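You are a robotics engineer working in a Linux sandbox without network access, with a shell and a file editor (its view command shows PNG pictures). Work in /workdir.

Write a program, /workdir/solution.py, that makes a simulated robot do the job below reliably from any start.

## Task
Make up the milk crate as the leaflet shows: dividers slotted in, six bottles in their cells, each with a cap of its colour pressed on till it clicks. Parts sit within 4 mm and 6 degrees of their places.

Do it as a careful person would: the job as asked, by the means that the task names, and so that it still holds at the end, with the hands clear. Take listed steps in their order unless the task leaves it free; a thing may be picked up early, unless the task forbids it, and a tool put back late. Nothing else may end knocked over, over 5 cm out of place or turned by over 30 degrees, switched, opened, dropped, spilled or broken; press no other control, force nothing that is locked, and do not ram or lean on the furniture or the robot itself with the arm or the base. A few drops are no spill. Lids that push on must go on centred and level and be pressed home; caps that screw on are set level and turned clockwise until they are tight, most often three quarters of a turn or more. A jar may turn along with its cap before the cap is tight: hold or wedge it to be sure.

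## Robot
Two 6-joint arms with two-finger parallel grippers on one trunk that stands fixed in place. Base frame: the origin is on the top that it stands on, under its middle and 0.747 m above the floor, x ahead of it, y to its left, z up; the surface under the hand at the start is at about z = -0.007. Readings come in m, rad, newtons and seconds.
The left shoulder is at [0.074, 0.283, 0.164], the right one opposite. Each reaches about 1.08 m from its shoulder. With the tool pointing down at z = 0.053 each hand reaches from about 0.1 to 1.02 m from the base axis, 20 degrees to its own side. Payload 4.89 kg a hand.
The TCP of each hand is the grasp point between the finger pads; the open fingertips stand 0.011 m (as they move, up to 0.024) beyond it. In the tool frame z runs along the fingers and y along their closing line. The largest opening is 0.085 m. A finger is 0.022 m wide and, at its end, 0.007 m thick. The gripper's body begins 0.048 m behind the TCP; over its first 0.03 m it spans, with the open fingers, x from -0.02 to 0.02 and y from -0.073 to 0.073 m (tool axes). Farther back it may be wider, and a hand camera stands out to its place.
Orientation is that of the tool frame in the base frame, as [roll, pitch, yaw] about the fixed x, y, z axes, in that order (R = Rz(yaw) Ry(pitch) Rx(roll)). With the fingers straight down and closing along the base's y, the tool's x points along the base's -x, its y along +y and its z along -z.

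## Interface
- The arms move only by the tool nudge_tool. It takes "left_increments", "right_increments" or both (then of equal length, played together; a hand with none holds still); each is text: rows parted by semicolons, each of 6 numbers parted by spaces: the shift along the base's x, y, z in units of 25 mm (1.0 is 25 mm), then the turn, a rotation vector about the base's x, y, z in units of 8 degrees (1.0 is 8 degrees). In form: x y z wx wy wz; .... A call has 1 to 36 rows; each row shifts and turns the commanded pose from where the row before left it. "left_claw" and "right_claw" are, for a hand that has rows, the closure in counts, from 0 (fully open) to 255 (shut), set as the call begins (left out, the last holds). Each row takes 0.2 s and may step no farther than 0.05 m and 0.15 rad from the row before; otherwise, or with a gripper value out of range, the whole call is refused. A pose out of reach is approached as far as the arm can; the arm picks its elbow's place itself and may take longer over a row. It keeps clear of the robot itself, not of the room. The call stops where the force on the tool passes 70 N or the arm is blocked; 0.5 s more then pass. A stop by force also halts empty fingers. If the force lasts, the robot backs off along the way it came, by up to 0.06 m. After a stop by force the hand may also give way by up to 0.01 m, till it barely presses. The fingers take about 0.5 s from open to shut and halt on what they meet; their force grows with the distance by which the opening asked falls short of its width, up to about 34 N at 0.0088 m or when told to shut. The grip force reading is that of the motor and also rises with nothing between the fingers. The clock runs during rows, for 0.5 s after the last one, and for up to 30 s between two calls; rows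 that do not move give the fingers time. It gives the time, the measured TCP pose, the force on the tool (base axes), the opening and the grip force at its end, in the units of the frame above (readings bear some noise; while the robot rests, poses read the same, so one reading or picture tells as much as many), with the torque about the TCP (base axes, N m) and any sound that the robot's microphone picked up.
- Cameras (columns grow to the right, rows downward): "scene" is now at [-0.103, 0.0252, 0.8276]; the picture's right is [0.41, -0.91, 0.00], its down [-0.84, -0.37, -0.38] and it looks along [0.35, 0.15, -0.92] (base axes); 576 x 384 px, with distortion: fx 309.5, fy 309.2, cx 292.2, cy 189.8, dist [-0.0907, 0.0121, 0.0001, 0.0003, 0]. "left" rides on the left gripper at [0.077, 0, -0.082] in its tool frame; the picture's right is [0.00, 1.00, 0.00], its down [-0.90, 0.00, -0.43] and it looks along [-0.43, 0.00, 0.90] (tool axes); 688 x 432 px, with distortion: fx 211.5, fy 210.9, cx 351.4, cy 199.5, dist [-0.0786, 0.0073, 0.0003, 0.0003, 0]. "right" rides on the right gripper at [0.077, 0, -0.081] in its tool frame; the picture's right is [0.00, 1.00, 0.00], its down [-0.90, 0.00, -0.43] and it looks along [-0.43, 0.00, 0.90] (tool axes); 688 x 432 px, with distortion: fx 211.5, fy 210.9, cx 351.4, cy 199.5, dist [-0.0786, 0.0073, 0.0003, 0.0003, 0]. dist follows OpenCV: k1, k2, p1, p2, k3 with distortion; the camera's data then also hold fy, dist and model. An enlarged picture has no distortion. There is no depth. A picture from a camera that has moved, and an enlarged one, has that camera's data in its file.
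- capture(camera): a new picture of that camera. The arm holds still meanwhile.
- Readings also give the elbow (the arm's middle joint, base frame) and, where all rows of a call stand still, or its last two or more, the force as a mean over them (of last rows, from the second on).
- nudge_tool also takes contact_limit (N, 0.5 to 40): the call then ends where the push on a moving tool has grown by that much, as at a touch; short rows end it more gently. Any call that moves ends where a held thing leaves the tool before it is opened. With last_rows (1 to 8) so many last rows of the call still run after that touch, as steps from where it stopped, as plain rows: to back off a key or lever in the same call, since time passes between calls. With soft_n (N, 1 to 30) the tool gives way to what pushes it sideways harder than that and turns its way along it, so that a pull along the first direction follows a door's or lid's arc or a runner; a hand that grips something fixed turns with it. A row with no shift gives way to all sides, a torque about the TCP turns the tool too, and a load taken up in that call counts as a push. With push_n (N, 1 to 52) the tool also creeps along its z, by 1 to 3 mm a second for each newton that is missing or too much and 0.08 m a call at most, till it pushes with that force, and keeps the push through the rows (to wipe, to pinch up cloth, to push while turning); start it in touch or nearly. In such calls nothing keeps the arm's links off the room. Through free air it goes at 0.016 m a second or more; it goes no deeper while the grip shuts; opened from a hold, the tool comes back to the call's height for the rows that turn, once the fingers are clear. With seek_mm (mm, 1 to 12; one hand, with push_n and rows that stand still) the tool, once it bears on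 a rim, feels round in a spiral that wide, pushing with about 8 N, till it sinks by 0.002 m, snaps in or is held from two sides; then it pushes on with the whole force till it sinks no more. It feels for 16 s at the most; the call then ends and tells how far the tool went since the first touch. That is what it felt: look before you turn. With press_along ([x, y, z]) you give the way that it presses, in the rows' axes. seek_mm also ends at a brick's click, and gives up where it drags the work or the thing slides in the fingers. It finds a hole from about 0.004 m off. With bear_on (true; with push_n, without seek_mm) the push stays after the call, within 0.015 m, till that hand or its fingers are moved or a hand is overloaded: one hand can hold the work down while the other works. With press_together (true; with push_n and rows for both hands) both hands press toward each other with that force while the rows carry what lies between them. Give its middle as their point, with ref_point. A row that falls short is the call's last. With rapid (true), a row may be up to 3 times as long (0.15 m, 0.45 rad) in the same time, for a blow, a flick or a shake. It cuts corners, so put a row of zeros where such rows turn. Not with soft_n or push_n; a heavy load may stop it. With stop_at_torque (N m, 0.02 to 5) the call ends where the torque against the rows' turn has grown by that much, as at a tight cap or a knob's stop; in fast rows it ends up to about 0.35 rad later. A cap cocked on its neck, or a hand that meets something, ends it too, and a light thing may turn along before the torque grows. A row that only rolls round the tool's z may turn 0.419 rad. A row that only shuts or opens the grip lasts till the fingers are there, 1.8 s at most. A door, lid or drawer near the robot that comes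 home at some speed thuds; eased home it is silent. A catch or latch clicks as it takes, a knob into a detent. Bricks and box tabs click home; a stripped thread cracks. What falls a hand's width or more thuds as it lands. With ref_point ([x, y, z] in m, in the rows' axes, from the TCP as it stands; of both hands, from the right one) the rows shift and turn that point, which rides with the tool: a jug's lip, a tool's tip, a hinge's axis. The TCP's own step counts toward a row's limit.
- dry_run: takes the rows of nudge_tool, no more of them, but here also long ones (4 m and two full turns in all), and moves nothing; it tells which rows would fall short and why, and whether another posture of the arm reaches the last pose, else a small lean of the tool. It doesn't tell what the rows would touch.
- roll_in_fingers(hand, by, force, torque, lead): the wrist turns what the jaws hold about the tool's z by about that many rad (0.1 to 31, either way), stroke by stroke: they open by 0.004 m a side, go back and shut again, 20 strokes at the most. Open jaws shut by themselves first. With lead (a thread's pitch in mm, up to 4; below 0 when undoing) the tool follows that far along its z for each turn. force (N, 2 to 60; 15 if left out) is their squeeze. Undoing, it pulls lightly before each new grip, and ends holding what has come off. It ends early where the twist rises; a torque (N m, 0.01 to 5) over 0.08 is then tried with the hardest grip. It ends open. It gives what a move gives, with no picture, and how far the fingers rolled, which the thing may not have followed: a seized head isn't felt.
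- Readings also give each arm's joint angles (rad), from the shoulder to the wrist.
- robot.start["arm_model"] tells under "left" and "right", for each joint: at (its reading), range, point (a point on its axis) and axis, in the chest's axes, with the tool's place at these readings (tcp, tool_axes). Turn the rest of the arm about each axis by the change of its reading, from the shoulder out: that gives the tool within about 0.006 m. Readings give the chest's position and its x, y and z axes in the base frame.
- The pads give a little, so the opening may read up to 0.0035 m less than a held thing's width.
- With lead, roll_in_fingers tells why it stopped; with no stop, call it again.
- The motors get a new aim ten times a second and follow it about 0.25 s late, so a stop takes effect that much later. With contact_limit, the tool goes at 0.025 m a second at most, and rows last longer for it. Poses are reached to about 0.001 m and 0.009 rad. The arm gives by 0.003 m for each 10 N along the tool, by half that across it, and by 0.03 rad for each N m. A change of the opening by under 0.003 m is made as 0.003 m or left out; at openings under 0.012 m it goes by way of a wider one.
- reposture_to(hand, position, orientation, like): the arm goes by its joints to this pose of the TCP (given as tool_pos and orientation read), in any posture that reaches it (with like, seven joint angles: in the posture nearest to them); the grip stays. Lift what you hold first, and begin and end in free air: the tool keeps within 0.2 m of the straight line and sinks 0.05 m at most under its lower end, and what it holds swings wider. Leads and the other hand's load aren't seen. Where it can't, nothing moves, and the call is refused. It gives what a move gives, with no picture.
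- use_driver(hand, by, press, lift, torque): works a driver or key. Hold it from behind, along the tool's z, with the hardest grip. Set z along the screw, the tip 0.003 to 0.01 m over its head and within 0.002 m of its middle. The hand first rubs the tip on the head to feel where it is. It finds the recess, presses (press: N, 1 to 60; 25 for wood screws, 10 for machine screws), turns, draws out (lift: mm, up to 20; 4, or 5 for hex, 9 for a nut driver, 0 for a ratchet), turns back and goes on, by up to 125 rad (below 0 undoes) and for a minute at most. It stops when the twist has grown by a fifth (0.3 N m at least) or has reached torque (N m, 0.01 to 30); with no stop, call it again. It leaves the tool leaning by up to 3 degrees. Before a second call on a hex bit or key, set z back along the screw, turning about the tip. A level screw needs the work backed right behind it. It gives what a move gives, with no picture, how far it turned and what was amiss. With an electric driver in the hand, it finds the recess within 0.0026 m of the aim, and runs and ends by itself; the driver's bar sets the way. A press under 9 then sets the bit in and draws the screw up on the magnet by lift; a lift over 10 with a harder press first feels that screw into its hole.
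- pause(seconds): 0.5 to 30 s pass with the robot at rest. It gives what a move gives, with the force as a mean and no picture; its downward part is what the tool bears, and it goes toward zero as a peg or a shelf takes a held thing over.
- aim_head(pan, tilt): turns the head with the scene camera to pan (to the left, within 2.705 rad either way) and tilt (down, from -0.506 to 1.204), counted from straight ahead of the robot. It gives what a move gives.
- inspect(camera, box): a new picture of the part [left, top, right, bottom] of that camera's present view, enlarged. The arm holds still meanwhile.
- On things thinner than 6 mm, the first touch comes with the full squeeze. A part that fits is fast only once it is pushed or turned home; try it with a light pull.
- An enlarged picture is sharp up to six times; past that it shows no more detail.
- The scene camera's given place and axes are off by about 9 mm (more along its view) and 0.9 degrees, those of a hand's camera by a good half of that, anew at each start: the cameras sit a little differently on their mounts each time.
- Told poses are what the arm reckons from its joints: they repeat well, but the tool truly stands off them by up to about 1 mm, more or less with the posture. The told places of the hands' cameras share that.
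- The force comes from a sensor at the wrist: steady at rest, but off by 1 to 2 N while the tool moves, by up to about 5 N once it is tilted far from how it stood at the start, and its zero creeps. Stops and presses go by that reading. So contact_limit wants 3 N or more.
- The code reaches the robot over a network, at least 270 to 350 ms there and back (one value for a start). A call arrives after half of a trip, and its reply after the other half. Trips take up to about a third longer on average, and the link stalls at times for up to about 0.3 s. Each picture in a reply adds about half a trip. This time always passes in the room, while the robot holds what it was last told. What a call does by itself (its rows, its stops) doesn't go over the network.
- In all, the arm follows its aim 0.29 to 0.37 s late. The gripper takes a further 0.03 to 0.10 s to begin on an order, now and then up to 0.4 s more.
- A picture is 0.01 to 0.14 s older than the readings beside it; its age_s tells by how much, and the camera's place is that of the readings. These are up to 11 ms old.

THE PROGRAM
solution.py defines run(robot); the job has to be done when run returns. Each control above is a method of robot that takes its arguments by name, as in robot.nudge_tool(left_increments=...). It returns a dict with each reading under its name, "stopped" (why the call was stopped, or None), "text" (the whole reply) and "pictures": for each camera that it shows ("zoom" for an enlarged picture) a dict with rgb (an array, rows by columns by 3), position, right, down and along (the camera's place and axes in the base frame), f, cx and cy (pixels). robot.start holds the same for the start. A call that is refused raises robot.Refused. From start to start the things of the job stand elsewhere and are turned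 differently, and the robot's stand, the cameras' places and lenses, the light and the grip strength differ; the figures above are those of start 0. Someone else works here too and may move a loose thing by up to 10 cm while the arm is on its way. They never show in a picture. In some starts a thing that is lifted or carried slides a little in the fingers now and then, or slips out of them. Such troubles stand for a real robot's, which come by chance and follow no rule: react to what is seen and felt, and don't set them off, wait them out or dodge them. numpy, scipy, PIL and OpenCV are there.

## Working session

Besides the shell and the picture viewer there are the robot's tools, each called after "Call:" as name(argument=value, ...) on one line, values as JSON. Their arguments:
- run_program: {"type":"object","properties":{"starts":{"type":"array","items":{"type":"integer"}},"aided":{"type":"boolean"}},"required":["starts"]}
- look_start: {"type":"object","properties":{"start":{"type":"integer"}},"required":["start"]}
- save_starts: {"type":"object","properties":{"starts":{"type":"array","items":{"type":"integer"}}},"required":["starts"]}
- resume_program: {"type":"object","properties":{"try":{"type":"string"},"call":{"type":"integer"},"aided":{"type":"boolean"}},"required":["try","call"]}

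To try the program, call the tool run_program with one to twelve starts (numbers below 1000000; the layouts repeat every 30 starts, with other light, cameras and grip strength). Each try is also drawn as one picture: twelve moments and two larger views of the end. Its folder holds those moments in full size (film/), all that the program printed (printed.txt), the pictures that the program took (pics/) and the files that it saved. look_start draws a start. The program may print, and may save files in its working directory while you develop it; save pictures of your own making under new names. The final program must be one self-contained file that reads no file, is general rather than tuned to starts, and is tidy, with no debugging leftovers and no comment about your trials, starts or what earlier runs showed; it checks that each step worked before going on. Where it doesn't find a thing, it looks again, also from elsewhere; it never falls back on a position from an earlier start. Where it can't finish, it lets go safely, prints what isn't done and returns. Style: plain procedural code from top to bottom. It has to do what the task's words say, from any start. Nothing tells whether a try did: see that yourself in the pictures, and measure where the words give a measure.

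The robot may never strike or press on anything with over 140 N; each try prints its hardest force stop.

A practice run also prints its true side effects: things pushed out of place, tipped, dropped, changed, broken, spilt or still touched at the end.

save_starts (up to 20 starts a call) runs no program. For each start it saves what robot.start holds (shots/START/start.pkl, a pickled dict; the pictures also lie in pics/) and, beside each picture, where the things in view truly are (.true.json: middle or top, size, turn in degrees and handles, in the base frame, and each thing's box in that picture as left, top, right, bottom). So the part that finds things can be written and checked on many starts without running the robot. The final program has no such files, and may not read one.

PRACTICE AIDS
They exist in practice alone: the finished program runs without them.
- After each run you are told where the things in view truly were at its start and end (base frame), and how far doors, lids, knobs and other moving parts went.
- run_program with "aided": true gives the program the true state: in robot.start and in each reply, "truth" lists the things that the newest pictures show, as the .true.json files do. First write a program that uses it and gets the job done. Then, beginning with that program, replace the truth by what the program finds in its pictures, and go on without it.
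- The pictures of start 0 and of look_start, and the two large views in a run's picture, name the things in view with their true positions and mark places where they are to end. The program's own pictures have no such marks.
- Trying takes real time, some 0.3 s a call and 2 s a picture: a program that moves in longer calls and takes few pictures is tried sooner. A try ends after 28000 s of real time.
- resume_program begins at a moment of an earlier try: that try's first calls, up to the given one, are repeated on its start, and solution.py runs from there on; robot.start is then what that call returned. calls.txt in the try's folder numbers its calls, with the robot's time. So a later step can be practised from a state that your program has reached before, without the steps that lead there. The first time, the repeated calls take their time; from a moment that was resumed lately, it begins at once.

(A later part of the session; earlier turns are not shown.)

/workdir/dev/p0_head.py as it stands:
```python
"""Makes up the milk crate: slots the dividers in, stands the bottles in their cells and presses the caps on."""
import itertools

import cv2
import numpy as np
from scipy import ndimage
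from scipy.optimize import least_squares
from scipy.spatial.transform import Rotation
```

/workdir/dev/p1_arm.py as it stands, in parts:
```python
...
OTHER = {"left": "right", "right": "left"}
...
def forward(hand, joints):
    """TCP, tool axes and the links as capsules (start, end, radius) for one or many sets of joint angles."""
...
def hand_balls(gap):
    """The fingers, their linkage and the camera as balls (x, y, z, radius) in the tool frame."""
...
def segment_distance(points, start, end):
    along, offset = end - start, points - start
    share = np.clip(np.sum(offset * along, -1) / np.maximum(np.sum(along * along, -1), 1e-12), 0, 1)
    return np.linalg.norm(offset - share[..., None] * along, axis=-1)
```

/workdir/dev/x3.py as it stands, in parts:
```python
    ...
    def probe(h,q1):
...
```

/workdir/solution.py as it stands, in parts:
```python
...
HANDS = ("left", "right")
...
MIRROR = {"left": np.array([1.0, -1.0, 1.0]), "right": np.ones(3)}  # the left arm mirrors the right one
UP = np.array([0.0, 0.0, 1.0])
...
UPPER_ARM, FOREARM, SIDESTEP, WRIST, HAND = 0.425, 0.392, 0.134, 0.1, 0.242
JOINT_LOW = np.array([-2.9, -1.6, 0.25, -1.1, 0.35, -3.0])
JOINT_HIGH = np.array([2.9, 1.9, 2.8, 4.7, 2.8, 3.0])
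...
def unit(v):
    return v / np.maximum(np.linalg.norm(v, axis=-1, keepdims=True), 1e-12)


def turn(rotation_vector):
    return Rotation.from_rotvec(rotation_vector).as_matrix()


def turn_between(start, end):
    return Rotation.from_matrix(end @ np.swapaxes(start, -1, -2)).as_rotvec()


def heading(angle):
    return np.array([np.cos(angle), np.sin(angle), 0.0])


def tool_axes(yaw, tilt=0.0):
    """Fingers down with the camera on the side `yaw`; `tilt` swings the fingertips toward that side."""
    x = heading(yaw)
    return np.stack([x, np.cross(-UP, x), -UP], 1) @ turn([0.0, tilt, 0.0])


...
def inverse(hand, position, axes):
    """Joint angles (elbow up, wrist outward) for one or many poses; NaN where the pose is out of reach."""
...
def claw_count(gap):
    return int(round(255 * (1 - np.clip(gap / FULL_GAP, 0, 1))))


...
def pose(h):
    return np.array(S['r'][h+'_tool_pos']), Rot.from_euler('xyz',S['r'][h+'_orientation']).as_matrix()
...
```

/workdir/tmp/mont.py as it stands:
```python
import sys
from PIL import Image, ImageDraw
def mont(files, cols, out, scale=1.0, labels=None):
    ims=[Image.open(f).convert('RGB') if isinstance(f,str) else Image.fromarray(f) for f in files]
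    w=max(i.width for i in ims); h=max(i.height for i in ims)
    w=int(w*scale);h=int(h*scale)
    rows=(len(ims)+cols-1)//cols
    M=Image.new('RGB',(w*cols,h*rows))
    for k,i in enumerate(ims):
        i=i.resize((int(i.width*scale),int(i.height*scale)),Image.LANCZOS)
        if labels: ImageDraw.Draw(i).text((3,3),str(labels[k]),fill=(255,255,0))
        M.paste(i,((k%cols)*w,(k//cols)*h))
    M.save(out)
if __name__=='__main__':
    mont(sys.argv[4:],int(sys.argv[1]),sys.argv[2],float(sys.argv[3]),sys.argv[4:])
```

Call:
run_program(starts=[3])

```text
start 3: the program ran to its end; ended at 126 s after 364 calls; force stops 0; side effects: none; picture: runs/006_start3/film.png
truly, at the start (base frame, m): milk crate middle [0.248, 0.038, 0.025], turned 93.0 degrees; long divider middle [0.436, -0.188, 0.037], turned -75.0 degrees; short divider middle [0.349, -0.211, 0.037], turned -75.0 degrees; short divider middle [0.393, -0.2, 0.037], turned -75.0 degrees; whole milk bottle middle [0.267, 0.367, 0.065], turned 8.0 degrees; whole milk bottle middle [0.409, 0.091, 0.065], turned -154.0 degrees; semi-skimmed milk bottle middle [0.064, 0.15, 0.065], turned 166.0 degrees; semi-skimmed milk bottle middle [0.428, 0.401, 0.065], turned 113.0 degrees; skimmed milk bottle middle [0.282, 0.242, 0.065], turned -44.0 degrees; skimmed milk bottle middle [0.378, 0.279, 0.065], turned -129.0 degrees; blue bottle cap middle [0.27, -0.227, -0.001], turned -40.0 degrees; blue bottle cap middle [0.309, -0.417, -0.001], turned -159.0 degrees; green bottle cap middle [0.167, -0.236, -0.001], turned 2.0 degrees; green bottle cap middle [0.315, -0.338, -0.001], turned 85.0 degrees; red bottle cap middle [0.457, -0.055, -0.001], turned -174.0 degrees; red bottle cap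 middle [0.163, -0.139, -0.001], turned 97.0 degrees
truly, at the end (base frame, m): milk crate middle [0.248, 0.038, 0.025], turned 93.0 degrees; long divider middle [0.436, -0.188, 0.037], turned -75.0 degrees; short divider middle [0.349, -0.211, 0.037], turned -75.0 degrees; short divider middle [0.393, -0.2, 0.037], turned -75.0 degrees; whole milk bottle middle [0.267, 0.367, 0.065], turned 8.0 degrees; whole milk bottle middle [0.409, 0.091, 0.065], turned -154.0 degrees; semi-skimmed milk bottle middle [0.064, 0.15, 0.065], turned 166.0 degrees; semi-skimmed milk bottle middle [0.428, 0.401, 0.065], turned 113.0 degrees; skimmed milk bottle middle [0.282, 0.242, 0.065], turned -44.0 degrees; skimmed milk bottle middle [0.378, 0.279, 0.065], turned -129.0 degrees; blue bottle cap middle [0.27, -0.227, -0.001], turned -40.0 degrees; blue bottle cap middle [0.309, -0.417, -0.001], turned -159.0 degrees; green bottle cap middle [0.167, -0.236, -0.001], turned 2.0 degrees; green bottle cap middle [0.315, -0.338, -0.001], turned 85.0 degrees; red bottle cap middle [0.457, -0.055, -0.001], turned -174.0 degrees; red bottle cap middle [0.163, -0.139, -0.001], turned 97.0 degrees
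```

```bash
cd /workdir; d=$(ls -d runs/* | tail -1); ls $d; python3 -c "
import pickle,numpy as np
L=pickle.load(open('$d/probe.pkl','rb'))
print(len(L),np.mean([l[4] for l in L]))
for l in L[::30]: print(l[3][:300])
"
```

```text
calls.txt
film
film.png
pics
printed.txt
probe.pkl
solution.py
360 0.27832177811198766
every row is in reach
every row is in reach
right hand would fall short: row 27, 28, 29, 30 (row 27: the arm would meet the robot's body; short by 0.02 m and 0.122 rad; no clear posture reaches the last pose from here)
right hand would fall short: row 18, 19, 20, 21, 22, 23, 24, 25, 26, 27, 28, 29, 30 (row 18: the arm would meet the robot's body; short by 0.014 m and 0.175 rad; no clear posture reaches the last pose from here; it does with the tool turned by [0.157, 0.209, 0.0] rad about the base axes)
every row is in reach
every row is in reach
every row is in reach
every row is in reach
every row is in reach
left hand would fall short: row 16, 17, 18, 19, 20, 21, 22, 23, 24, 25, 26, 27, 28, 29, 30 (row 16: the arm would meet the robot's body; short by 0.015 m and 0.017 rad; no clear posture reaches the last pose from here; it does with the tool turned by [0.471, -0.157, -0.175] rad about the base axes)
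left hand would fall short: row 23, 24, 25, 26, 27, 28, 29, 30 (row 23: the arm would meet the robot's body; short by 0.013 m and 0.14 rad; no clear posture reaches the last pose from here; it does with the tool turned by [-0.07, 0.244, 0.0] rad about the base axes)
every row is in reach
```

```bash
cd /workdir; cat > tmp/an1.py <<'E'
import pickle,re,collections
exec(open('dev/p0_head.py').read()+open('dev/p1_arm.py').read())
np.set_printoptions(precision=3,suppress=True,linewidth=220)
L=pickle.load(open('runs/006_start3/probe.pkl','rb'))
def balls(h,q):
    p,R,links=forward(h,q); C=[];r=[];ids=[]
    for k,(a,b,rad) in enumerate(links):
        for t in np.linspace(0,1,16 if k in(2,4) else 6): C.append(a+(b-a)*t); r.append(rad); ids.append(k)
    for j,b in enumerate(hand_balls(0.085)): C.append(p+R@b[:3]); r.append(b[3]); ids.append(9 if j<2 else 8)
    return np.stack(C,-2),np.array(r),np.array(ids),links,p
why=collections.Counter(); ok=[];bad=[]
for h,qs,qo,text,_ in L:
    m=re.search(r'\(row (\d+): ([^;]*);',text); k=int(m.group(1)) if m else 31; w=m.group(2) if m else 'ok'; why[w]+=1
    C,r,ids,links,p=balls(h,qs)
    own=np.stack([np.where(ids>=(5 if j==2 else 4) if j<3 else ids>=8,segment_distance(C,links[j][0][:,None],links[j][1][:,None])-links[j][2]-r,9) for j in (0,1,2,4)],1)
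    oth=np.min([segment_distance(C,a,b)-rr-r for a,b,rr in forward(OTHER[h],qo)[2]],0).min(1)
    Co,ro,_,_,_=balls(OTHER[h],qo)
    oth=np.minimum(oth,(np.linalg.norm(C[:,:,None]-Co,axis=-1)-r[:,None]-ro).min((1,2)))
    md=segment_distance(C,np.array([0,0,0.]),np.array([0,0,0.6]))-r; mast=md.min(1)
    o=own.min((1,2))
    for i in range(min(k,31)): ok.append((o[i],oth[i],mast[i],*C[i,md[i].argmin()]))
    if m:
        j,b=np.unravel_index(own[k].argmin(),own[k].shape)
        bad.append((w,o[k-1],o[k],j,ids[b],oth[k-1],oth[k],mast[k-1],mast[k],C[k,md[k].argmin()]))
print(why); ok=np.array(ok)
print('ok own',np.sort(ok[:,0])[:30]);print('ok other',np.sort(ok[:,1])[:30]);print('ok mast',ok[np.argsort(ok[:,2])[:200:20],2:])
print('other',np.sort([b[6] for b in bad if 'other' in b[0]]))
B=[b for b in bad if 'other' not in b[0]]
for key in sorted(set((b[0],b[3],b[4]) for b in B if b[8]>0.08)): print(key,np.sort([b[2] for b in B if (b[0],b[3],b[4])==key and b[8]>0.08]))
print('mast',np.array(sorted([(b[7],b[8],b[2],*b[9]) for b in B if b[8]<=0.08],key=lambda x:x[-1]))[::2])
E
python3 tmp/an1.py
```

```text
Counter({'ok': 171, "the arm would meet the robot's body": 130, 'the arm would meet the other arm': 59})
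ok own [0.011 0.015 0.015 0.015 0.016 0.017 0.017 0.018 0.018 0.019 0.019 0.02  0.021 0.021 0.021 0.022 0.022 0.022 0.022 0.022 0.022 0.022 0.023 0.023 0.023 0.023 0.024 0.024 0.024 0.024]
ok other [-0.007 -0.005 -0.003 -0.003 -0.002 -0.001 -0.001 -0.001  0.001  0.001  0.001  0.001  0.001  0.003  0.003  0.004  0.004  0.005  0.005  0.007  0.007  0.008  0.008  0.008  0.009  0.009  0.009  0.009  0.01   0.011]
ok mast [[-0.04   0.001  0.001  0.437]
 [-0.026 -0.001 -0.016  0.471]
 [-0.019  0.023  0.     0.405]
 [-0.012  0.015 -0.046  0.396]
 [-0.007 -0.001 -0.015  0.247]
 [-0.003  0.011 -0.015  0.252]
 [-0.     0.014  0.017  0.222]
 [ 0.003 -0.027  0.057  0.417]
 [ 0.007 -0.01  -0.048  0.337]
 [ 0.01   0.038  0.036  0.517]]
other [-0.028 -0.022 -0.019 -0.018 -0.017 -0.016 -0.013 -0.013 -0.013 -0.013 -0.012 -0.012 -0.011 -0.011 -0.011 -0.011 -0.009 -0.006 -0.006 -0.005 -0.005 -0.004 -0.004 -0.003 -0.     0.     0.001  0.001  0.001  0.001  0.003
  0.005  0.006  0.008  0.009  0.01   0.011  0.012  0.016  0.018  0.018  0.02   0.02   0.021  0.021  0.024  0.024  0.025  0.025  0.026  0.029  0.029  0.03   0.032  0.034  0.037  0.043  0.047  0.051]
("the arm would meet the robot's body", np.int64(0), np.int64(8)) [0.008 0.012 0.016]
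("the arm would meet the robot's body", np.int64(1), np.int64(8)) [0.001 0.004 0.006 0.006 0.008 0.009 0.009 0.009 0.01  0.01  0.012 0.012 0.012 0.012 0.013 0.013 0.014 0.015 0.015 0.015 0.015 0.016 0.016 0.017 0.017 0.018 0.018 0.019 0.019 0.019 0.02  0.021 0.021 0.021 0.022 0.022
 0.022 0.023 0.023 0.023 0.024 0.025 0.027]
("the arm would meet the robot's body", np.int64(1), np.int64(9)) [0.01  0.012]
mast [[ 0.041  0.019  0.146  0.028 -0.004  0.097]
 [ 0.012  0.003  0.148 -0.002 -0.007  0.151]
 [ 0.022  0.007  0.139  0.008  0.019  0.171]
 [-0.011 -0.024  0.117  0.017 -0.006  0.199]
 [ 0.002 -0.003  0.184  0.002  0.004  0.204]
 [ 0.008  0.013  0.138 -0.004  0.023  0.221]
 [ 0.005  0.003  0.122  0.005  0.016  0.229]
 [ 0.009  0.001  0.144  0.036 -0.024  0.247]
 [ 0.002 -0.013  0.14   0.    -0.001  0.259]
 [ 0.001 -0.007  0.138  0.01   0.034  0.27 ]
 [-0.009 -0.004  0.053  0.005 -0.004  0.297]
 [-0.032 -0.033  0.144 -0.009 -0.002  0.31 ]
 [-0.002  0.01   0.178 -0.018 -0.009  0.315]
 [ 0.01  -0.007  0.158  0.035  0.002  0.321]
 [-0.005  0.002  0.182  0.    -0.014  0.325]
 [ 0.02   0.007  0.111  0.047  0.014  0.329]
 [ 0.011 -0.002  0.138  0.04   0.     0.331]
 [-0.038 -0.027  0.139 -0.015 -0.003  0.335]
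 [ 0.002  0.012  0.195  0.017  0.052  0.342]
 [-0.029 -0.033  0.121 -0.008 -0.005  0.347]
 [-0.032 -0.028  0.113 -0.012 -0.008  0.348]
 [ 0.013 -0.004  0.147  0.037 -0.01   0.354]
 [-0.036 -0.027  0.117 -0.015 -0.     0.359]
 [ 0.005 -0.008  0.068 -0.001  0.006  0.367]
 [-0.007 -0.026  0.139  0.015 -0.005  0.385]
 [-0.008 -0.007  0.067  0.01  -0.052  0.393]
 [-0.027 -0.009  0.077 -0.011  0.031  0.4  ]
 [-0.021 -0.035  0.142  0.003 -0.006  0.406]
 [ 0.087  0.074  0.027 -0.108  0.08   0.408]
 [-0.039 -0.021  0.124 -0.021 -0.005  0.41 ]
 [ 0.055  0.033  0.104 -0.066 -0.065  0.412]
 [ 0.079  0.067  0.031 -0.099  0.08   0.413]
 [ 0.061  0.047  0.049 -0.078 -0.073  0.416]
 [ 0.049  0.032  0.015 -0.06  -0.069  0.421]
 [-0.012 -0.03   0.103  0.007 -0.01   0.424]
 [ 0.024  0.013  0.024 -0.02  -0.071  0.437]
 [-0.037 -0.025  0.126 -0.016 -0.004  0.441]
 [ 0.06   0.066  0.007  0.068 -0.106  0.451]
 [-0.007  0.003  0.091  0.008  0.044  0.464]
 [-0.011 -0.013  0.111  0.001 -0.029  0.486]
 [-0.009 -0.023  0.138  0.016 -0.011  0.503]]
```

```bash
cd /workdir; cat > tmp/dv.py <<'E'
import json,cv2,numpy as np,glob,pickle,os,sys
from PIL import Image
np.set_printoptions(precision=4,suppress=True,linewidth=200)
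def load(f):
    j=json.load(open(f.replace('.png','.json'))); p={k:(np.array(v) if isinstance(v,list) else v) for k,v in j.items()}
    p['rgb']=np.array(Image.open(f).convert('RGB')); return p
def proj0(pic,P):
    d=np.array(P)-pic['position']; z=d@pic['along']; x=d@pic['right']/z; y=d@pic['down']/z
    k=pic.get('dist',np.zeros(5)); r2=x*x+y*y; g=1+k[0]*r2+k[1]*r2*r2
    return np.stack([pic['f']*x*g+pic['cx'],pic.get('fy',pic['f'])*y*g+pic['cy']],-1)
def plane_img(pic,o,ax,ay,w,h,res,grid=0.05):
    U,V=np.meshgrid(np.arange(w)*res,np.arange(h)*res)
    P=np.array(o)+U[...,None]*np.array(ax)+V[...,None]*np.array(ay)
    im=cv2.remap(pic['rgb'],proj0(pic,P).astype(np.float32),None,cv2.INTER_LINEAR)
    if grid:
        n=int(round(grid/res)); im[::n,::3]=(255,255,0); im[::3,::n]=(255,255,0)
    return im
def save(im,f='tmp/m1.png'): Image.fromarray(im).save(f)
E
cat >> tmp/an1.py <<'E'
E
python3 - <<'E'
exec(open('tmp/dv.py').read())
p=load('runs/004_start0/pics/054_left.png'); q=load('runs/004_start0/pics/052_right.png'); r=load('runs/004_start0/pics/068_left.png')
a=plane_img(p,[-0.25,0,0.7],[1,0,0],[0,0,-1],450,750,0.001)
b=plane_img(q,[0,-0.15,0.7],[0,1,0],[0,0,-1],300,750,0.001)
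c=plane_img(r,[-0.25,0,0.7],[1,0,0],[0,0,-1],450,750,0.001)
save(np.hstack([a,b,c]))
src=open('tmp/an1.py').read().split('why=')[0]; exec(src)
D=[]
for h,qs,qo,text,_ in L:
    m=re.search(r'\(row (\d+): ([^;]*);',text); k=int(m.group(1)) if m else 31
    C,r,ids,links,p=balls(h,qs)
    near=m and 'body' in m.group(2) and (segment_distance(C[k],links[1][0][k],links[1][1][k])-0.06-r)[ids>=8].min()>0.04
    D.append((C[:k+1],r,k,near))
best=[]
for x0 in np.arange(-0.05,0.011,0.005):
  for x1 in np.arange(-0.2,-0.03,0.01):
    o=[];b=[]
    for C,r,k,near in D:
        C=C[-6:]; d=(segment_distance(C,np.array([x0,0,0.1]),np.array([x1,0,0.7]))-r).min(1)
        o.append(d[:-1].min() if k<31 else d.min())
        if near: b.append(d[-1])
    best.append((np.percentile(b,90)-np.sort(o)[5],x0,x1,np.sort(o)[:10],np.sort(b)[-10:]))
best.sort(key=lambda x:x[0])
for b in best[:3]: print(b)
E
```

```text
(np.float64(0.004349670969800172), np.float64(0.00499999999999997), np.float64(-0.14999999999999997), array([0.011, 0.011, 0.012, 0.012, 0.012, 0.012, 0.013, 0.013, 0.013, 0.014]), array([0.016, 0.016, 0.016, 0.019, 0.019, 0.02 , 0.023, 0.023, 0.025, 0.027]))
(np.float64(0.00442319040887899), np.float64(0.009999999999999967), np.float64(-0.14999999999999997), array([0.007, 0.008, 0.008, 0.009, 0.01 , 0.01 , 0.01 , 0.01 , 0.01 , 0.01 ]), array([0.014, 0.014, 0.014, 0.014, 0.017, 0.019, 0.019, 0.022, 0.022, 0.024]))
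(np.float64(0.00491013032240957), np.float64(-0.005000000000000025), np.float64(-0.15999999999999998), array([0.012, 0.013, 0.018, 0.019, 0.019, 0.02 , 0.02 , 0.021, 0.021, 0.021]), array([0.024, 0.024, 0.025, 0.025, 0.025, 0.027, 0.028, 0.031, 0.033, 0.033]))
```

View /workdir/tmp/m1.png

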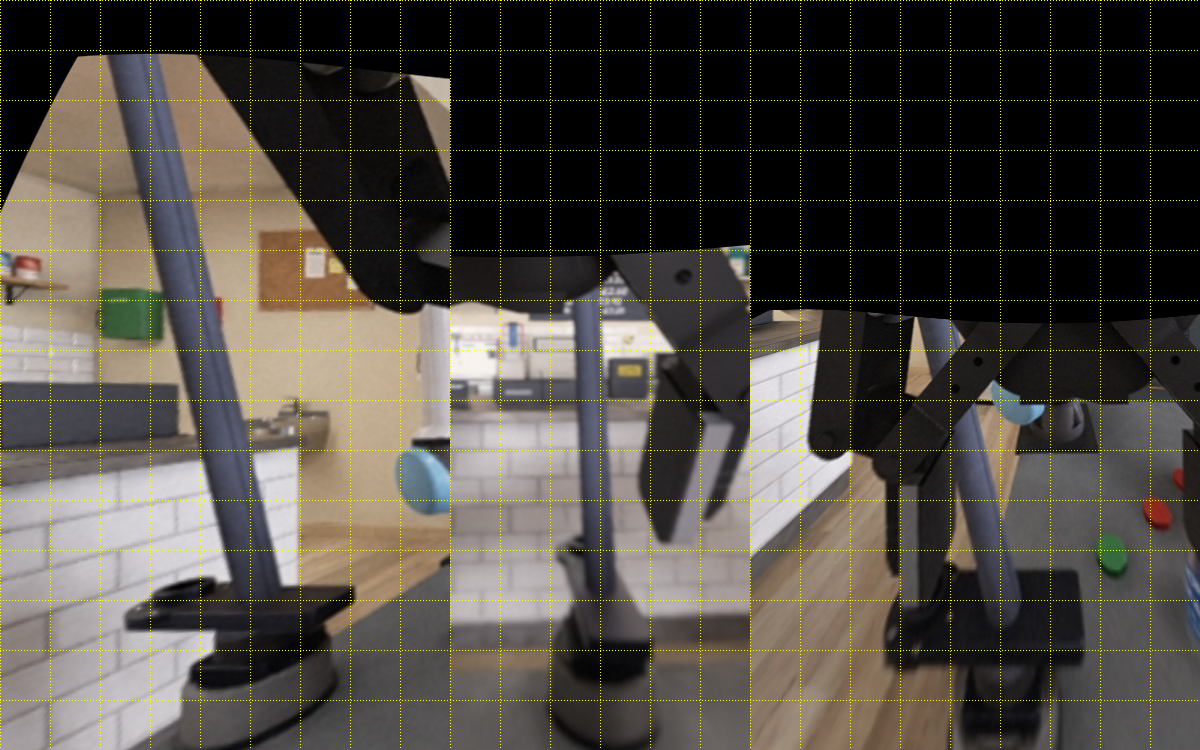

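```bash
cd /workdir; df -h . | tail -1
cat > dev/p2_things.py <<'E'
# ---------------------------------------------------------------- the things of the job
# A thing is a record with a kind, a colour and a pose. Its frame lies in the middle of its foot, z up, x along it.

CRATE = np.array([0.204, 0.14, 0.066])
WALL = 0.008  # the crate's walls and floor, and the rack's floor
CELL = 0.064
BOARDS = {"long divider": np.array([0.186, 0.004, 0.074]), "short divider": np.array([0.122, 0.004, 0.074])}
RACK_PITCH = 0.045
BOTTLE_RADIUS, BOTTLE_HEIGHT, NECK_RADIUS = 0.028, 0.146, 0.018
CAP_RADIUS, CAP_HEIGHT = 0.022, 0.014
SHEET_WIDTH, SHEET_LENGTH, SHEET_SLOPE = 0.42, 0.32, 0.96
LEVEL = np.eye(3)
SHEET_AXES = turn([SHEET_SLOPE, 0.0, 0.0])


def block(size, foot=0.0):
    return False, np.array([0.0, 0.0, foot + size[2] / 2]), LEVEL, np.array(size) / 2


def drum(radius, foot, top):
    return True, np.array([0.0, 0.0, (foot + top) / 2]), LEVEL, np.array([radius, radius, (top - foot) / 2])


# What each kind fills, as solids (is round, middle, axes, half sizes).
SOLIDS = {
    "crate": [block(CRATE)],
    "rack": [block([0.12, 0.12, 0.024])],
    "leaflet": [(False, SHEET_AXES[:, 1] * SHEET_LENGTH / 2, SHEET_AXES, np.array([0.215, 0.165, 0.005]))],
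    "long divider": [block(BOARDS["long divider"])],
    "short divider": [block(BOARDS["short divider"])],
    "bottle": [drum(BOTTLE_RADIUS, 0, 0.105), drum(0.023, 0.105, 0.12), drum(NECK_RADIUS, 0.12, BOTTLE_HEIGHT)],
    "cap": [drum(CAP_RADIUS, 0, CAP_HEIGHT)],
}
ROBOT_STAND = [
    (True, np.array([-0.0875, 0.0, 0.45]), turn([0.0, -0.245, 0.0]), np.array([0.024, 0.024, 0.37])),  # the mast
    (False, np.array([-0.13, 0.0, 0.84]), LEVEL, np.array([0.08, 0.1, 0.07])),  # the head
    block([0.18, 0.046, 0.025], 0.075),
    drum(0.046, 0.0, 0.075),
    (False, np.array([0.06, 0.42, 0.0]), LEVEL, np.array([0.09, 0.09, 0.004])),
    (False, np.array([0.06, -0.42, 0.0]), LEVEL, np.array([0.09, 0.09, 0.004])),
]


def new_thing(kind, position, axes=LEVEL, colour=None):
    return SimpleNamespace(kind=kind, colour=colour, position=np.array(position, float), axes=axes, placed=False)


def yaw_of(axes):
    return np.arctan2(axes[1, 0], axes[0, 0])


def in_base(thing, points):
    return thing.position + np.asarray(points) @ thing.axes.T


def solids_of(things):
    return [(is_round, in_base(thing, middle), thing.axes @ axes, half)
            for thing in things for is_round, middle, axes, half in SOLIDS[thing.kind]]


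def solid_distance(points, solids):
    """The distance from each point to the nearest of the solids (below zero inside)."""
    nearest = np.full(points.shape[:-1], 9.0)
    for is_round, middle, axes, half in solids:
        x, y, z = np.moveaxis(np.abs((points - middle) @ axes), -1, 0)
        beyond = [np.hypot(x, y) - half[0], z - half[2]] if is_round else [x - half[0], y - half[1], z - half[2]]
        outside = np.sqrt(sum(np.maximum(b, 0) ** 2 for b in beyond))
        nearest = np.minimum(nearest, outside + np.minimum(np.max(beyond, 0), 0))
    return nearest


def load_balls(kind, position, axes):
    """A thing that is held at this pose in the tool frame, as balls (x, y, z, radius)."""
    if kind in BOARDS:
        half = BOARDS[kind][0] / 2 - 0.003
        balls = [(x, 0, z, 0.003) for x in np.linspace(-half, half, 9) for z in (0.003, 0.037, 0.071)]
    elif kind == "bottle":
        balls = [(0, 0, z, BOTTLE_RADIUS) for z in (0.028, 0.05, 0.07, 0.09)] + [(0, 0, 0.13, 0.02)]
        balls += [(*(0.022 * heading(a) + 0.006 * UP), 0.006) for a in np.arange(8) * np.pi / 4]
    else:
        balls = [(*(0.015 * heading(a) + 0.007 * UP), 0.007) for a in np.arange(8) * np.pi / 4]
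    balls = np.array(balls)
    return np.c_[position + balls[:, :3] @ axes.T, balls[:, 3]]


E
cat > dev/p3_plan.py <<'E'
# ---------------------------------------------------------------- planning free ways

BALLS_PER_LINK = (0, 4, 11, 3, 11, 4, 4, 6)
LINK_OF_BALL = np.repeat(np.arange(8), BALLS_PER_LINK)
TRAVEL_MARGIN, LINK_MARGIN, OWN_MARGIN, ARM_MARGIN = 0.025, 0.012, 0.03, 0.06
NO_LOAD = np.zeros((0, 4))


def arm_balls(hand, joints, tool_balls):
    """Middles (poses, balls, 3) and radii of the balls that cover the arm and what rides on its tool."""
    position, axes, links = forward(hand, np.atleast_2d(joints))
    middles = [a + (b - a) * t for (a, b, _), n in zip(links, BALLS_PER_LINK) for t in np.linspace(0, 1, n)]
    riding = position[:, None] + tool_balls[:, :3] @ np.swapaxes(axes, 1, 2)
    radii = np.r_[np.repeat([r for _, _, r in links], BALLS_PER_LINK), tool_balls[:, 3]]
    return np.concatenate([np.stack(middles, 1), riding], 1), radii, links


def room_left(job, hand, joints, tool_balls, solids):
    """For each pose and ball: the room to the table and the solids, and the room to spare to the robot itself."""
    middles, radii, links = arm_balls(hand, joints, tool_balls)
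    link = np.r_[LINK_OF_BALL, np.full(len(tool_balls), 8)]
    room = np.minimum(solid_distance(middles, solids + ROBOT_STAND), middles[..., 2] - job.table) - radii
    foot, top, radius = forward(OTHER[hand], np.zeros(6))[2][0]
    spare = segment_distance(middles, foot, top) - radius - ARM_MARGIN
    for own, first in ((0, 4), (1, 4), (2, 6), (4, 8)):
        start, end, radius = links[own]
        distance = segment_distance(middles[:, link >= first], start[:, None], end[:, None]) - radius - OWN_MARGIN
        spare[:, link >= first] = np.minimum(spare[:, link >= first], distance)
    return room, spare - radii


def within_limits(joints):
    """Whether the joints are inside their ranges, with the wrist well out from the shoulder's axis."""
    q2, q3, q4 = joints[..., 1], joints[..., 2], joints[..., 3]
    reach = UPPER_ARM * np.sin(q2) + FOREARM * np.sin(q2 + q3) + WRIST * np.cos(q2 + q3 - q4)
    return np.all((joints > JOINT_LOW) & (joints < JOINT_HIGH), -1) & (reach > 0.07)


def arms_apart(job, hand, middles, radii, other_joints):
    """The room between the balls of one arm, in each of its poses, and the other arm."""
    position, axes, links = forward(OTHER[hand], other_joints)
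    hang = 0.12 if len(job.load[OTHER[hand]]) else -0.045
    links = links + [(position + axes @ [0.02, 0, -0.08], position + hang * axes[:, 2], 0.08)]
    return np.min([(segment_distance(middles, a, b) - r - radii).min(1) for a, b, r in links[1:]], 0)


def fill_in(corners, step):
    """Joint angles along straight legs between the corners, at most `step` apart."""
    legs = [np.linspace(a, b, int(np.abs(b - a).max() / step) + 2)[1:] for a, b in zip(corners, corners[1:])]
    return np.concatenate([[corners[0]]] + legs)


def find_route(job, hand, start, goal, tool_balls, solids, other_joints=None):
    """Corners of a free way in joint angles, or None. No ball needs more room than it has at the two ends."""
    def slack(joints):
        room, spare = room_left(job, hand, joints, tool_balls, solids)
        room[:, :BALLS_PER_LINK[1]] += TRAVEL_MARGIN - LINK_MARGIN
        columns = [room - TRAVEL_MARGIN, spare]
        if other_joints is not None:
            apart = arms_apart(job, hand, *arm_balls(hand, joints, tool_balls)[:2], other_joints)
            columns.append(apart[:, None] - ARM_MARGIN)
        return np.concatenate(columns, 1)

    def free(joints):
        level = forward(hand, joints)[1][:, 2] @ axes[0, 2] > least_level
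        return level & np.all(slack(joints) >= allowed, 1)

    ends = np.array([start, goal])
    positions, axes, _ = forward(hand, ends)
    allowed = np.minimum(slack(ends).min(0) - 0.002, 0)
    keeps_level = len(tool_balls) > len(hand_balls(0)) and axes[0, 2] @ axes[1, 2] > 0.98
    least_level = 0.95 if keeps_level else -1.0
    shoulder = slice(0, BALLS_PER_LINK[1])
    if np.any(slack(fill_in(ends, 0.08))[:, shoulder] < allowed[shoulder]):
        return None
    if free(fill_in(ends, 0.03)).all():
        return ends

    chance = np.random.default_rng(0)
    stops = [(p + rise * UP, a) for p, a in zip(positions, axes) for rise in (0.03, 0.07, 0.12, 0.2)]
    for share in chance.uniform(-0.1, 1.1, 150):
        position, between, _ = forward(hand, start + np.clip(share, 0, 1) * (goal - start))
        spin = yaw_of(between) - yaw_of(axes[0]) + chance.normal(0, 0.4)
        stops.append((position + chance.normal([0, 0, 0.1], [0.09, 0.09, 0.07]),
                      turn(spin * UP) @ axes[0] if keeps_level else between))
    stops = inverse(hand, *map(np.array, zip(*stops)))
    stops = stops[within_limits(stops)]
    corners = np.concatenate([ends, stops[free(stops)][:40] if len(stops) else stops])
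    cost = np.linalg.norm((corners[:, None] - corners) * [1, 1, 1, 0.5, 0.5, 0.3], axis=-1) + 0.15
    checked = set()
    for _ in range(150):
        before = dijkstra(cost, indices=1, return_predecessors=True)[1]
        if before[0] < 0:
            return None
        way = [0]
        while way[-1] != 1:
            way.append(before[way[-1]])
        for leg in zip(way, way[1:]):
            if leg not in checked and not free(fill_in(corners[list(leg)], 0.03)).all():
                cost[leg] = cost[leg[::-1]] = np.inf
                break
            checked.add(leg)
        else:
            return corners[way]
    return None


def way_aside(job, hand, swept, tool_balls):
    """A route that takes the other arm clear of these poses of `hand` (one corner if it is clear), or None."""
    other = OTHER[hand]
    now = joints_of(job, other)
    middles, radii, _ = arm_balls(hand, swept, tool_balls)
    if arms_apart(job, hand, middles, radii, now).min() > ARM_MARGIN:
        return now[None]
    rests = [np.array([swing, lean, bend, lean + bend, np.pi / 2, np.clip(now[5], -1.5, 1.5)])
             for swing in np.r_[now[0], np.arange(-1.4, 1.7, 0.2)]
             for lean, bend in ((-0.45, 1.75), (-0.8, 1.5), (-0.45, 0.9))]
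    rests.sort(key=lambda rest: abs(rest[0] + 0.3) + abs(rest[2] - 1.75))
    clear = (rest for rest in rests if arms_apart(job, hand, middles, radii, rest).min() > ARM_MARGIN + 0.01)
    for rest in itertools.islice(clear, 30):
        route = find_route(job, other, now, rest, riding_balls(job, other), solids_of(job.things), joints_of(job, hand))
        if route is not None and room_left(job, other, rest, NO_LOAD, solids_of(job.things))[0].min() > min(
                LINK_MARGIN, room_left(job, other, now, NO_LOAD, solids_of(job.things))[0].min() - 0.001):
            return route
    return None


E
cat > dev/p4_move.py <<'E'
# ---------------------------------------------------------------- moving


def tool_pose(job, hand):
    angles = job.reading[hand + "_orientation"]
    return np.array(job.reading[hand + "_tool_pos"]), Rotation.from_euler("xyz", angles).as_matrix()


def joints_of(job, hand):
    return inverse(hand, *job.aim[hand])


def finger_gap(job, hand):
    return job.reading[hand + "_finger_gap"]


def riding_balls(job, hand):
    return np.r_[hand_balls(finger_gap(job, hand)), job.load[hand]]


def play(job, hand, positions, axes, gap=None, **options):
    """Send the tool through the poses, one a row. Tells whether it got to the last one."""
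    if gap is not None:
        options[hand + "_claw"] = claw_count(gap)
    positions = np.concatenate([[job.aim[hand][0]], positions])
    axes = np.concatenate([[job.aim[hand][1]], axes])
    rows = np.c_[np.diff(positions, axis=0) / 0.025, turn_between(axes[:-1], axes[1:]) / np.radians(8)]
    for first in range(0, len(rows), 36):
        text = "; ".join(" ".join(f"{value:.4f}" for value in row) for row in rows[first:first + 36])
        job.reading = job.robot.nudge_tool(**{hand + "_increments": text}, **options)
        job.heard += str(job.reading.get("heard", ""))
        position, now = tool_pose(job, hand)
        if job.reading["stopped"] or "out of reach" in job.reading["text"]:
            job.aim[hand] = position, now
            if "as much as was asked" in job.reading["text"]:
                line = unit(positions[-1] - positions[0])
                job.aim[hand] = positions[0] + line * (line @ (position - positions[0])), axes[-1]
            return False
    job.aim[hand] = positions[-1], axes[-1]
    return True


def glide(job, hand, position, axes=None, step=0.035, **options):
    """Move the tool in a straight line."""
    start, start_axes = job.aim[hand]
    spin = np.zeros(3) if axes is None else turn_between(start_axes, axes)
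    rows = int(max(np.linalg.norm(position - start) / step, np.linalg.norm(spin) / 0.12)) + 1
    shares = np.arange(1, rows + 1)[:, None] / rows
    return play(job, hand, start + shares * (position - start), turn(shares * spin) @ start_axes, **options)


def set_fingers(job, hand, gap, rows=2):
    position, axes = job.aim[hand]
    play(job, hand, [position] * rows, [axes] * rows, gap)


def follow(job, hand, route, gap=None):
    """Drive along a planned route, easing in and out of each leg."""
    if len(route) < 2:
        return True
    joints = []
    for start, end in zip(route, route[1:]):
        fine = np.linspace(start, end, 41)
        positions, axes, _ = forward(hand, fine)
        rows = np.max([np.linalg.norm(np.diff(positions, axis=0), axis=1) / 0.046,
                       np.linalg.norm(turn_between(axes[:-1], axes[1:]), axis=1) / 0.14,
                       np.abs(np.diff(fine, axis=0)).max(1) / 0.2 + 1e-6], 0)
        rows = np.r_[0, np.cumsum(rows)]
        marks = np.cumsum(np.r_[0.5, np.ones(int(rows[-1])), 0.5])
        joints += [start + share * (end - start)
                   for share in np.interp(marks / marks[-1] * rows[-1], rows, np.linspace(0, 1, 41))]
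    arrived = play(job, hand, *forward(hand, np.array(joints))[:2], gap)
    # The commanded pose is never told, so the reckoning of it is drawn toward the readings in free air.
    (aim, aim_axes), (position, axes) = job.aim[hand], tool_pose(job, hand)
    job.aim[hand] = aim + 0.3 * (position - aim), turn(0.3 * turn_between(aim_axes, axes)) @ aim_axes
    return arrived


def travel(job, hand, poses, gap=None):
    """Go to the first of the poses that there is a free way to. Tells whether the tool got there."""
    balls, solids = riding_balls(job, hand), solids_of(job.things)
    if gap is not None:
        balls = np.r_[hand_balls(max(gap, finger_gap(job, hand))), job.load[hand]]
    for position, axes in poses:
        goal = inverse(hand, position, axes)
        if not within_limits(goal):
            continue
        room, spare = room_left(job, hand, [joints_of(job, hand), goal], balls, solids)
        if spare[1].min() < 0 or np.any(room[1] < np.minimum(room[0] - 0.002, 0.02)):
            continue
        route = find_route(job, hand, joints_of(job, hand), goal, balls, solids)
        aside = None if route is None else way_aside(job, hand, fill_in(route, 0.1), balls)
        if aside is not None and follow(job, OTHER[hand], aside) and follow(job, hand, route, gap):
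            return True
    return False


E
cat > dev/p0_head.py <<'E'
"""Makes up the milk crate: slots the dividers in, stands the bottles in their cells and presses the caps on."""
import itertools
from types import SimpleNamespace

import cv2
import numpy as np
from scipy import ndimage
from scipy.optimize import least_squares
from scipy.sparse.csgraph import dijkstra
from scipy.spatial.transform import Rotation

E
cat > dev/x4.py <<'E'
import pickle,time
def proj(pic,P):
    d=np.array(P)-pic['position']; x=d@pic['right']/(d@pic['along']); y=d@pic['down']/(d@pic['along'])
    k=pic.get('dist',np.zeros(5)); r2=x*x+y*y; g=1+k[0]*r2+k[1]*r2*r2
    return np.stack([pic['f']*x*g+pic['cx'],pic.get('fy',pic['f'])*y*g+pic['cy']],-1)
def run(robot):
    job=SimpleNamespace(robot=robot,reading=robot.start,heard='',table=-0.005,things=[],load={h:NO_LOAD for h in HANDS})
    job.aim={h:tool_pose(job,h) for h in HANDS}
    truth={}; log=[]
    def note(r):
        for t in r.get('truth',[]): truth[(t['name'],round(t['centre'][0],2),round(t['centre'][1],2))]=t
        job.things=[]
        for t in truth.values():
            k=[k for k in ('cap','bottle','crate','rack','long divider','short divider') if k in t['name']]
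            if k: job.things.append(new_thing(k[0],[*t['centre'][:2],t['foot_top_z'][0]-(0.07 if t['tilt']>45 else 0)],turn(np.radians(t['yaw'])*UP)))
    def shot(h,tag,pts=None):
        r=robot.capture(camera=h); p=r['pictures'][h]; note(r)
        if pts is not None:
            u=proj(p,pts); b=np.r_[np.maximum(u.min(0)-12,0),np.minimum(u.max(0)+12,[688,432])]
            p=robot.inspect(camera=h,box=[int(v) for v in b])['pictures']['zoom']
        log.append(dict(p,camera=h,tag=tag,tool={g:tool_pose(job,g) for g in HANDS},joints={g:joints_of(job,g) for g in HANDS},gap={g:finger_gap(job,g) for g in HANDS}))
    note(robot.start)
    for h in HANDS:
        p=job.aim[h][0].copy(); p[2]=0.38; glide(job,h,p,step=0.045)
        q=joints_of(job,h); g=np.array([q[0],-0.35,1.78,1.43+0.2,np.pi/2,0.0])
        follow(job,h,np.array([q,g]))
    job.reading=robot.aim_head(pan=0.0,tilt=1.2)
    shot('scene','A')
    for h in HANDS: shot(h,'A')
    for h in ('right','left'):
        m=MIRROR[h]; s=m[1]
        for tag,xy,yaw in (('out',(0.27,-0.62),-np.pi/2),('in',(0.14,-0.12),-np.pi/2),('mid',(0.44,-0.05),np.pi)):
            poses=[((np.array([*xy,0.38])*(1-k)+k*np.array([0.45,-0.3,0.38]))*m,tool_axes(yaw*s,0.2)) for k in (0,0.25,0.5,0.75)]
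            ok=travel(job,h,poses); print(h,tag,ok,job.aim[h][0].round(3),job.reading['t'])
            if ok: shot(h,tag)
        crate=[t for t in job.things if t.kind=='crate'][0]
        pts=in_base(crate,[[a*0.102,b*0.07,z] for a in(-1,1) for b in(-1,1) for z in (0,0.066)])
        c=crate.position+0.066*UP; q1=inverse(h,c,tool_axes(np.pi))[0]
        for dy,tilt,dist in ((-1.6,0,0.25),(0,0.45,0.3),(1.6,0,0.25),(2.7,0.0,0.3)):
            poses=[]
            for extra in (0,0.04,0.08,0.12):
                R=tool_axes(np.pi+s*(q1+dy),tilt)
                poses.append((c-R@(np.array([0.077,0,-0.082])+(dist+extra)*np.array([-0.2,0,0.98])),R))
            ok=travel(job,h,poses); print(h,'cal',ok,job.aim[h][0].round(3),job.reading['t'])
            if ok: shot(h,'cal',pts)
        if h=='right':
            d=[t for t in job.things if t.kind=='long divider'][0]; sh=[t for t in job.things if t.kind=='short divider']
            c=np.mean([t.position for t in sh+[d]],0)+0.074*UP
            R=tool_axes(yaw_of(d.axes))
            ok=travel(job,h,[(c-R@(np.array([0.077,0,-0.082])+dist*np.array([-0.1,0,0.98])),R) for dist in (0.22,0.26,0.3)])
            if ok: shot(h,'rack',c+np.array([[a*0.1,b*0.1,0] for a in(-1,1) for b in(-1,1)]))
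    for v in log: v['rgb']=cv2.imencode('.png',v['rgb'])[1]
    pickle.dump((log,list(truth.values())),open('survey.pkl','wb'))
    print('\n'*3000)
E
cat dev/p[0-4]*.py dev/x4.py > solution.py
```

```text
/dev/vda        252G  1.5G   80G   2% /
```

Call:
run_program(starts=[4,2], aided=true)

```text
start 4: the program ran to its end; ended at 82 s after 50 calls; force stops 0; side effects: none; picture: runs/007_start4/film.png
truly, at the start (base frame, m): milk crate middle [0.263, 0.161, 0.026], turned -174.0 degrees; long divider middle [0.399, -0.111, 0.038], turned -60.0 degrees; short divider middle [0.32, -0.155, 0.038], turned -60.0 degrees; short divider middle [0.36, -0.133, 0.038], turned -60.0 degrees; whole milk bottle middle [0.427, 0.414, 0.066], turned 95.0 degrees; whole milk bottle middle [0.233, 0.306, 0.066], turned -99.0 degrees; semi-skimmed milk bottle middle [0.078, 0.165, 0.066], turned 24.0 degrees; semi-skimmed milk bottle middle [0.228, 0.438, 0.066], turned 13.0 degrees; skimmed milk bottle middle [0.048, 0.546, 0.066], turned 54.0 degrees; skimmed milk bottle middle [-0.125, 0.259, 0.021], turned 90.0 degrees; blue bottle cap middle [0.184, -0.203, 0.0], turned -104.0 degrees; blue bottle cap middle [0.289, 0.036, 0.0], turned 67.0 degrees; green bottle cap middle [0.382, 0.04, 0.0], turned 104.0 degrees; green bottle cap middle [0.27, -0.312, 0.0], turned 148.0 degrees; red bottle cap middle [0.209, -0.049, 0.0], turned -12.0 degrees; red bottle cap middle [0.094, -0.061, 0.0], turned 31.0 degrees
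truly, at the end (base frame, m): milk crate middle [0.263, 0.161, 0.026], turned -174.0 degrees; long divider middle [0.399, -0.111, 0.038], turned -60.0 degrees; short divider middle [0.32, -0.155, 0.038], turned -60.0 degrees; short divider middle [0.36, -0.133, 0.038], turned -60.0 degrees; whole milk bottle middle [0.427, 0.414, 0.066], turned 95.0 degrees; whole milk bottle middle [0.233, 0.306, 0.066], turned -99.0 degrees; semi-skimmed milk bottle middle [0.078, 0.165, 0.066], turned 24.0 degrees; semi-skimmed milk bottle middle [0.228, 0.438, 0.066], turned 13.0 degrees; skimmed milk bottle middle [0.048, 0.546, 0.066], turned 54.0 degrees; skimmed milk bottle middle [-0.125, 0.259, 0.021], turned 90.0 degrees; blue bottle cap middle [0.184, -0.203, 0.0], turned -104.0 degrees; blue bottle cap middle [0.289, 0.036, 0.0], turned 67.0 degrees; green bottle cap middle [0.382, 0.04, 0.0], turned 104.0 degrees; green bottle cap middle [0.27, -0.312, 0.0], turned 148.0 degrees; red bottle cap middle [0.209, -0.049, 0.0], turned -12.0 degrees; red bottle cap middle [0.094, -0.061, 0.0], turned 31.0 degrees

start 2: the program ran to its end; ended at 52 s after 33 calls; force stops 0; side effects: none; picture: runs/007_start2/film.png
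truly, at the start (base frame, m): milk crate middle [0.256, -0.138, 0.029], turned -52.0 degrees; long divider middle [0.529, -0.305, 0.041], turned -94.0 degrees; short divider middle [0.439, -0.299, 0.041], turned -94.0 degrees; short divider middle [0.484, -0.302, 0.041], turned -94.0 degrees; whole milk bottle middle [-0.059, 0.251, 0.069], turned -131.0 degrees; whole milk bottle middle [0.102, -0.172, 0.069], turned -162.0 degrees; semi-skimmed milk bottle middle [0.213, 0.22, 0.069], turned 127.0 degrees; semi-skimmed milk bottle middle [0.057, 0.105, 0.069], turned -144.0 degrees; skimmed milk bottle middle [-0.088, -0.045, 0.069], turned 60.0 degrees; skimmed milk bottle middle [0.247, 0.112, 0.069], turned -117.0 degrees; green bottle cap middle [0.403, -0.099, 0.003], turned 45.0 degrees; green bottle cap middle [0.393, -0.46, 0.003], turned 30.0 degrees; red bottle cap middle [0.372, -0.007, 0.003], turned 67.0 degrees; red bottle cap middle [0.314, -0.35, 0.003], turned 129.0 degrees; leaflet middle [0.607, 0.453, 0.129], turned 125.0 degrees; divider rack middle [0.484, -0.302, 0.008], turned -94.0 degrees
truly, at the end (base frame, m): milk crate middle [0.256, -0.138, 0.029], turned -52.0 degrees; long divider middle [0.529, -0.305, 0.041], turned -94.0 degrees; short divider middle [0.439, -0.299, 0.041], turned -94.0 degrees; short divider middle [0.484, -0.302, 0.041], turned -94.0 degrees; whole milk bottle middle [-0.059, 0.251, 0.069], turned -131.0 degrees; whole milk bottle middle [0.102, -0.172, 0.069], turned -162.0 degrees; semi-skimmed milk bottle middle [0.213, 0.22, 0.069], turned 127.0 degrees; semi-skimmed milk bottle middle [0.057, 0.105, 0.069], turned -144.0 degrees; skimmed milk bottle middle [-0.088, -0.045, 0.069], turned 60.0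 degrees; skimmed milk bottle middle [0.247, 0.112, 0.069], turned -117.0 degrees; blue bottle cap middle [0.146, -0.313, 0.003], turned 132.0 degrees; blue bottle cap middle [0.222, -0.389, 0.003], turned -156.0 degrees; green bottle cap middle [0.403, -0.099, 0.003], turned 45.0 degrees; green bottle cap middle [0.393, -0.46, 0.003], turned 30.0 degrees; red bottle cap middle [0.372, -0.007, 0.003], turned 67.0 degrees; red bottle cap middle [0.314, -0.35, 0.003], turned 129.0 degrees
```

```bash
cd /workdir; for d in $(ls -d runs/* | tail -2); do grep -v '^$' $d/printed.txt | tr '\n' ';'; echo; done; cat >> tmp/dv.py <<'E'
def load_survey(d):
    log,truth=pickle.load(open(d+'/survey.pkl','rb'))
    for v in log: v['rgb']=cv2.imdecode(v['rgb'],1)
    return log,truth
sys.path.insert(0,'/workdir/tmp')
from mont import mont
E
python3 - <<'E'
exec(open('tmp/dv.py').read())
log,truth=load_survey(glob.glob('runs/*_start4')[-1])
mont([v['rgb'] for v in log],4,'tmp/m1.png',0.68,[v['camera']+v['tag'] for v in log])
E
```

```text
right out True [ 0.27 -0.62  0.38] 13.7;right in True [ 0.14 -0.12  0.38] 18.1;right mid True [ 0.44 -0.05  0.38] 22.1;right cal True [ 0.27  -0.161  0.225] 25.3;right cal True [ 0.347 -0.081  0.245] 29.7;right cal True [ 0.241 -0.116  0.225] 34.1;right cal True [ 0.239 -0.14   0.274] 37.7;left out True [0.27 0.62 0.38] 47.1;left in False [0.27 0.62 0.38] 47.1;left mid True [0.447 0.237 0.38 ] 51.7;left cal False [0.447 0.237 0.38 ] 51.7;left cal False [0.447 0.237 0.38 ] 51.7;left cal False [0.447 0.237 0.38 ] 51.7;left cal False [0.447 0.237 0.38 ] 51.7;
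right out True [ 0.27 -0.62  0.38] 14.3;right in True [ 0.14 -0.12  0.38] 18.9;right mid True [ 0.44 -0.05  0.38] 23.0;right cal True [0.285 0.146 0.222] 26.1;right cal True [0.32  0.252 0.242] 33.8;right cal True [0.24  0.175 0.222] 40.4;right cal True [0.249 0.152 0.271] 44.3;left out True [0.36 0.46 0.38] 53.3;left in True [0.14 0.12 0.38] 57.0;left mid True [0.44 0.05 0.38] 63.9;left cal True [0.275 0.185 0.222] 67.5;left cal True [0.358 0.111 0.243] 72.1;left cal True [0.25  0.137 0.222] 76.7;left cal True [0.246 0.162 0.271] 80.6;
```

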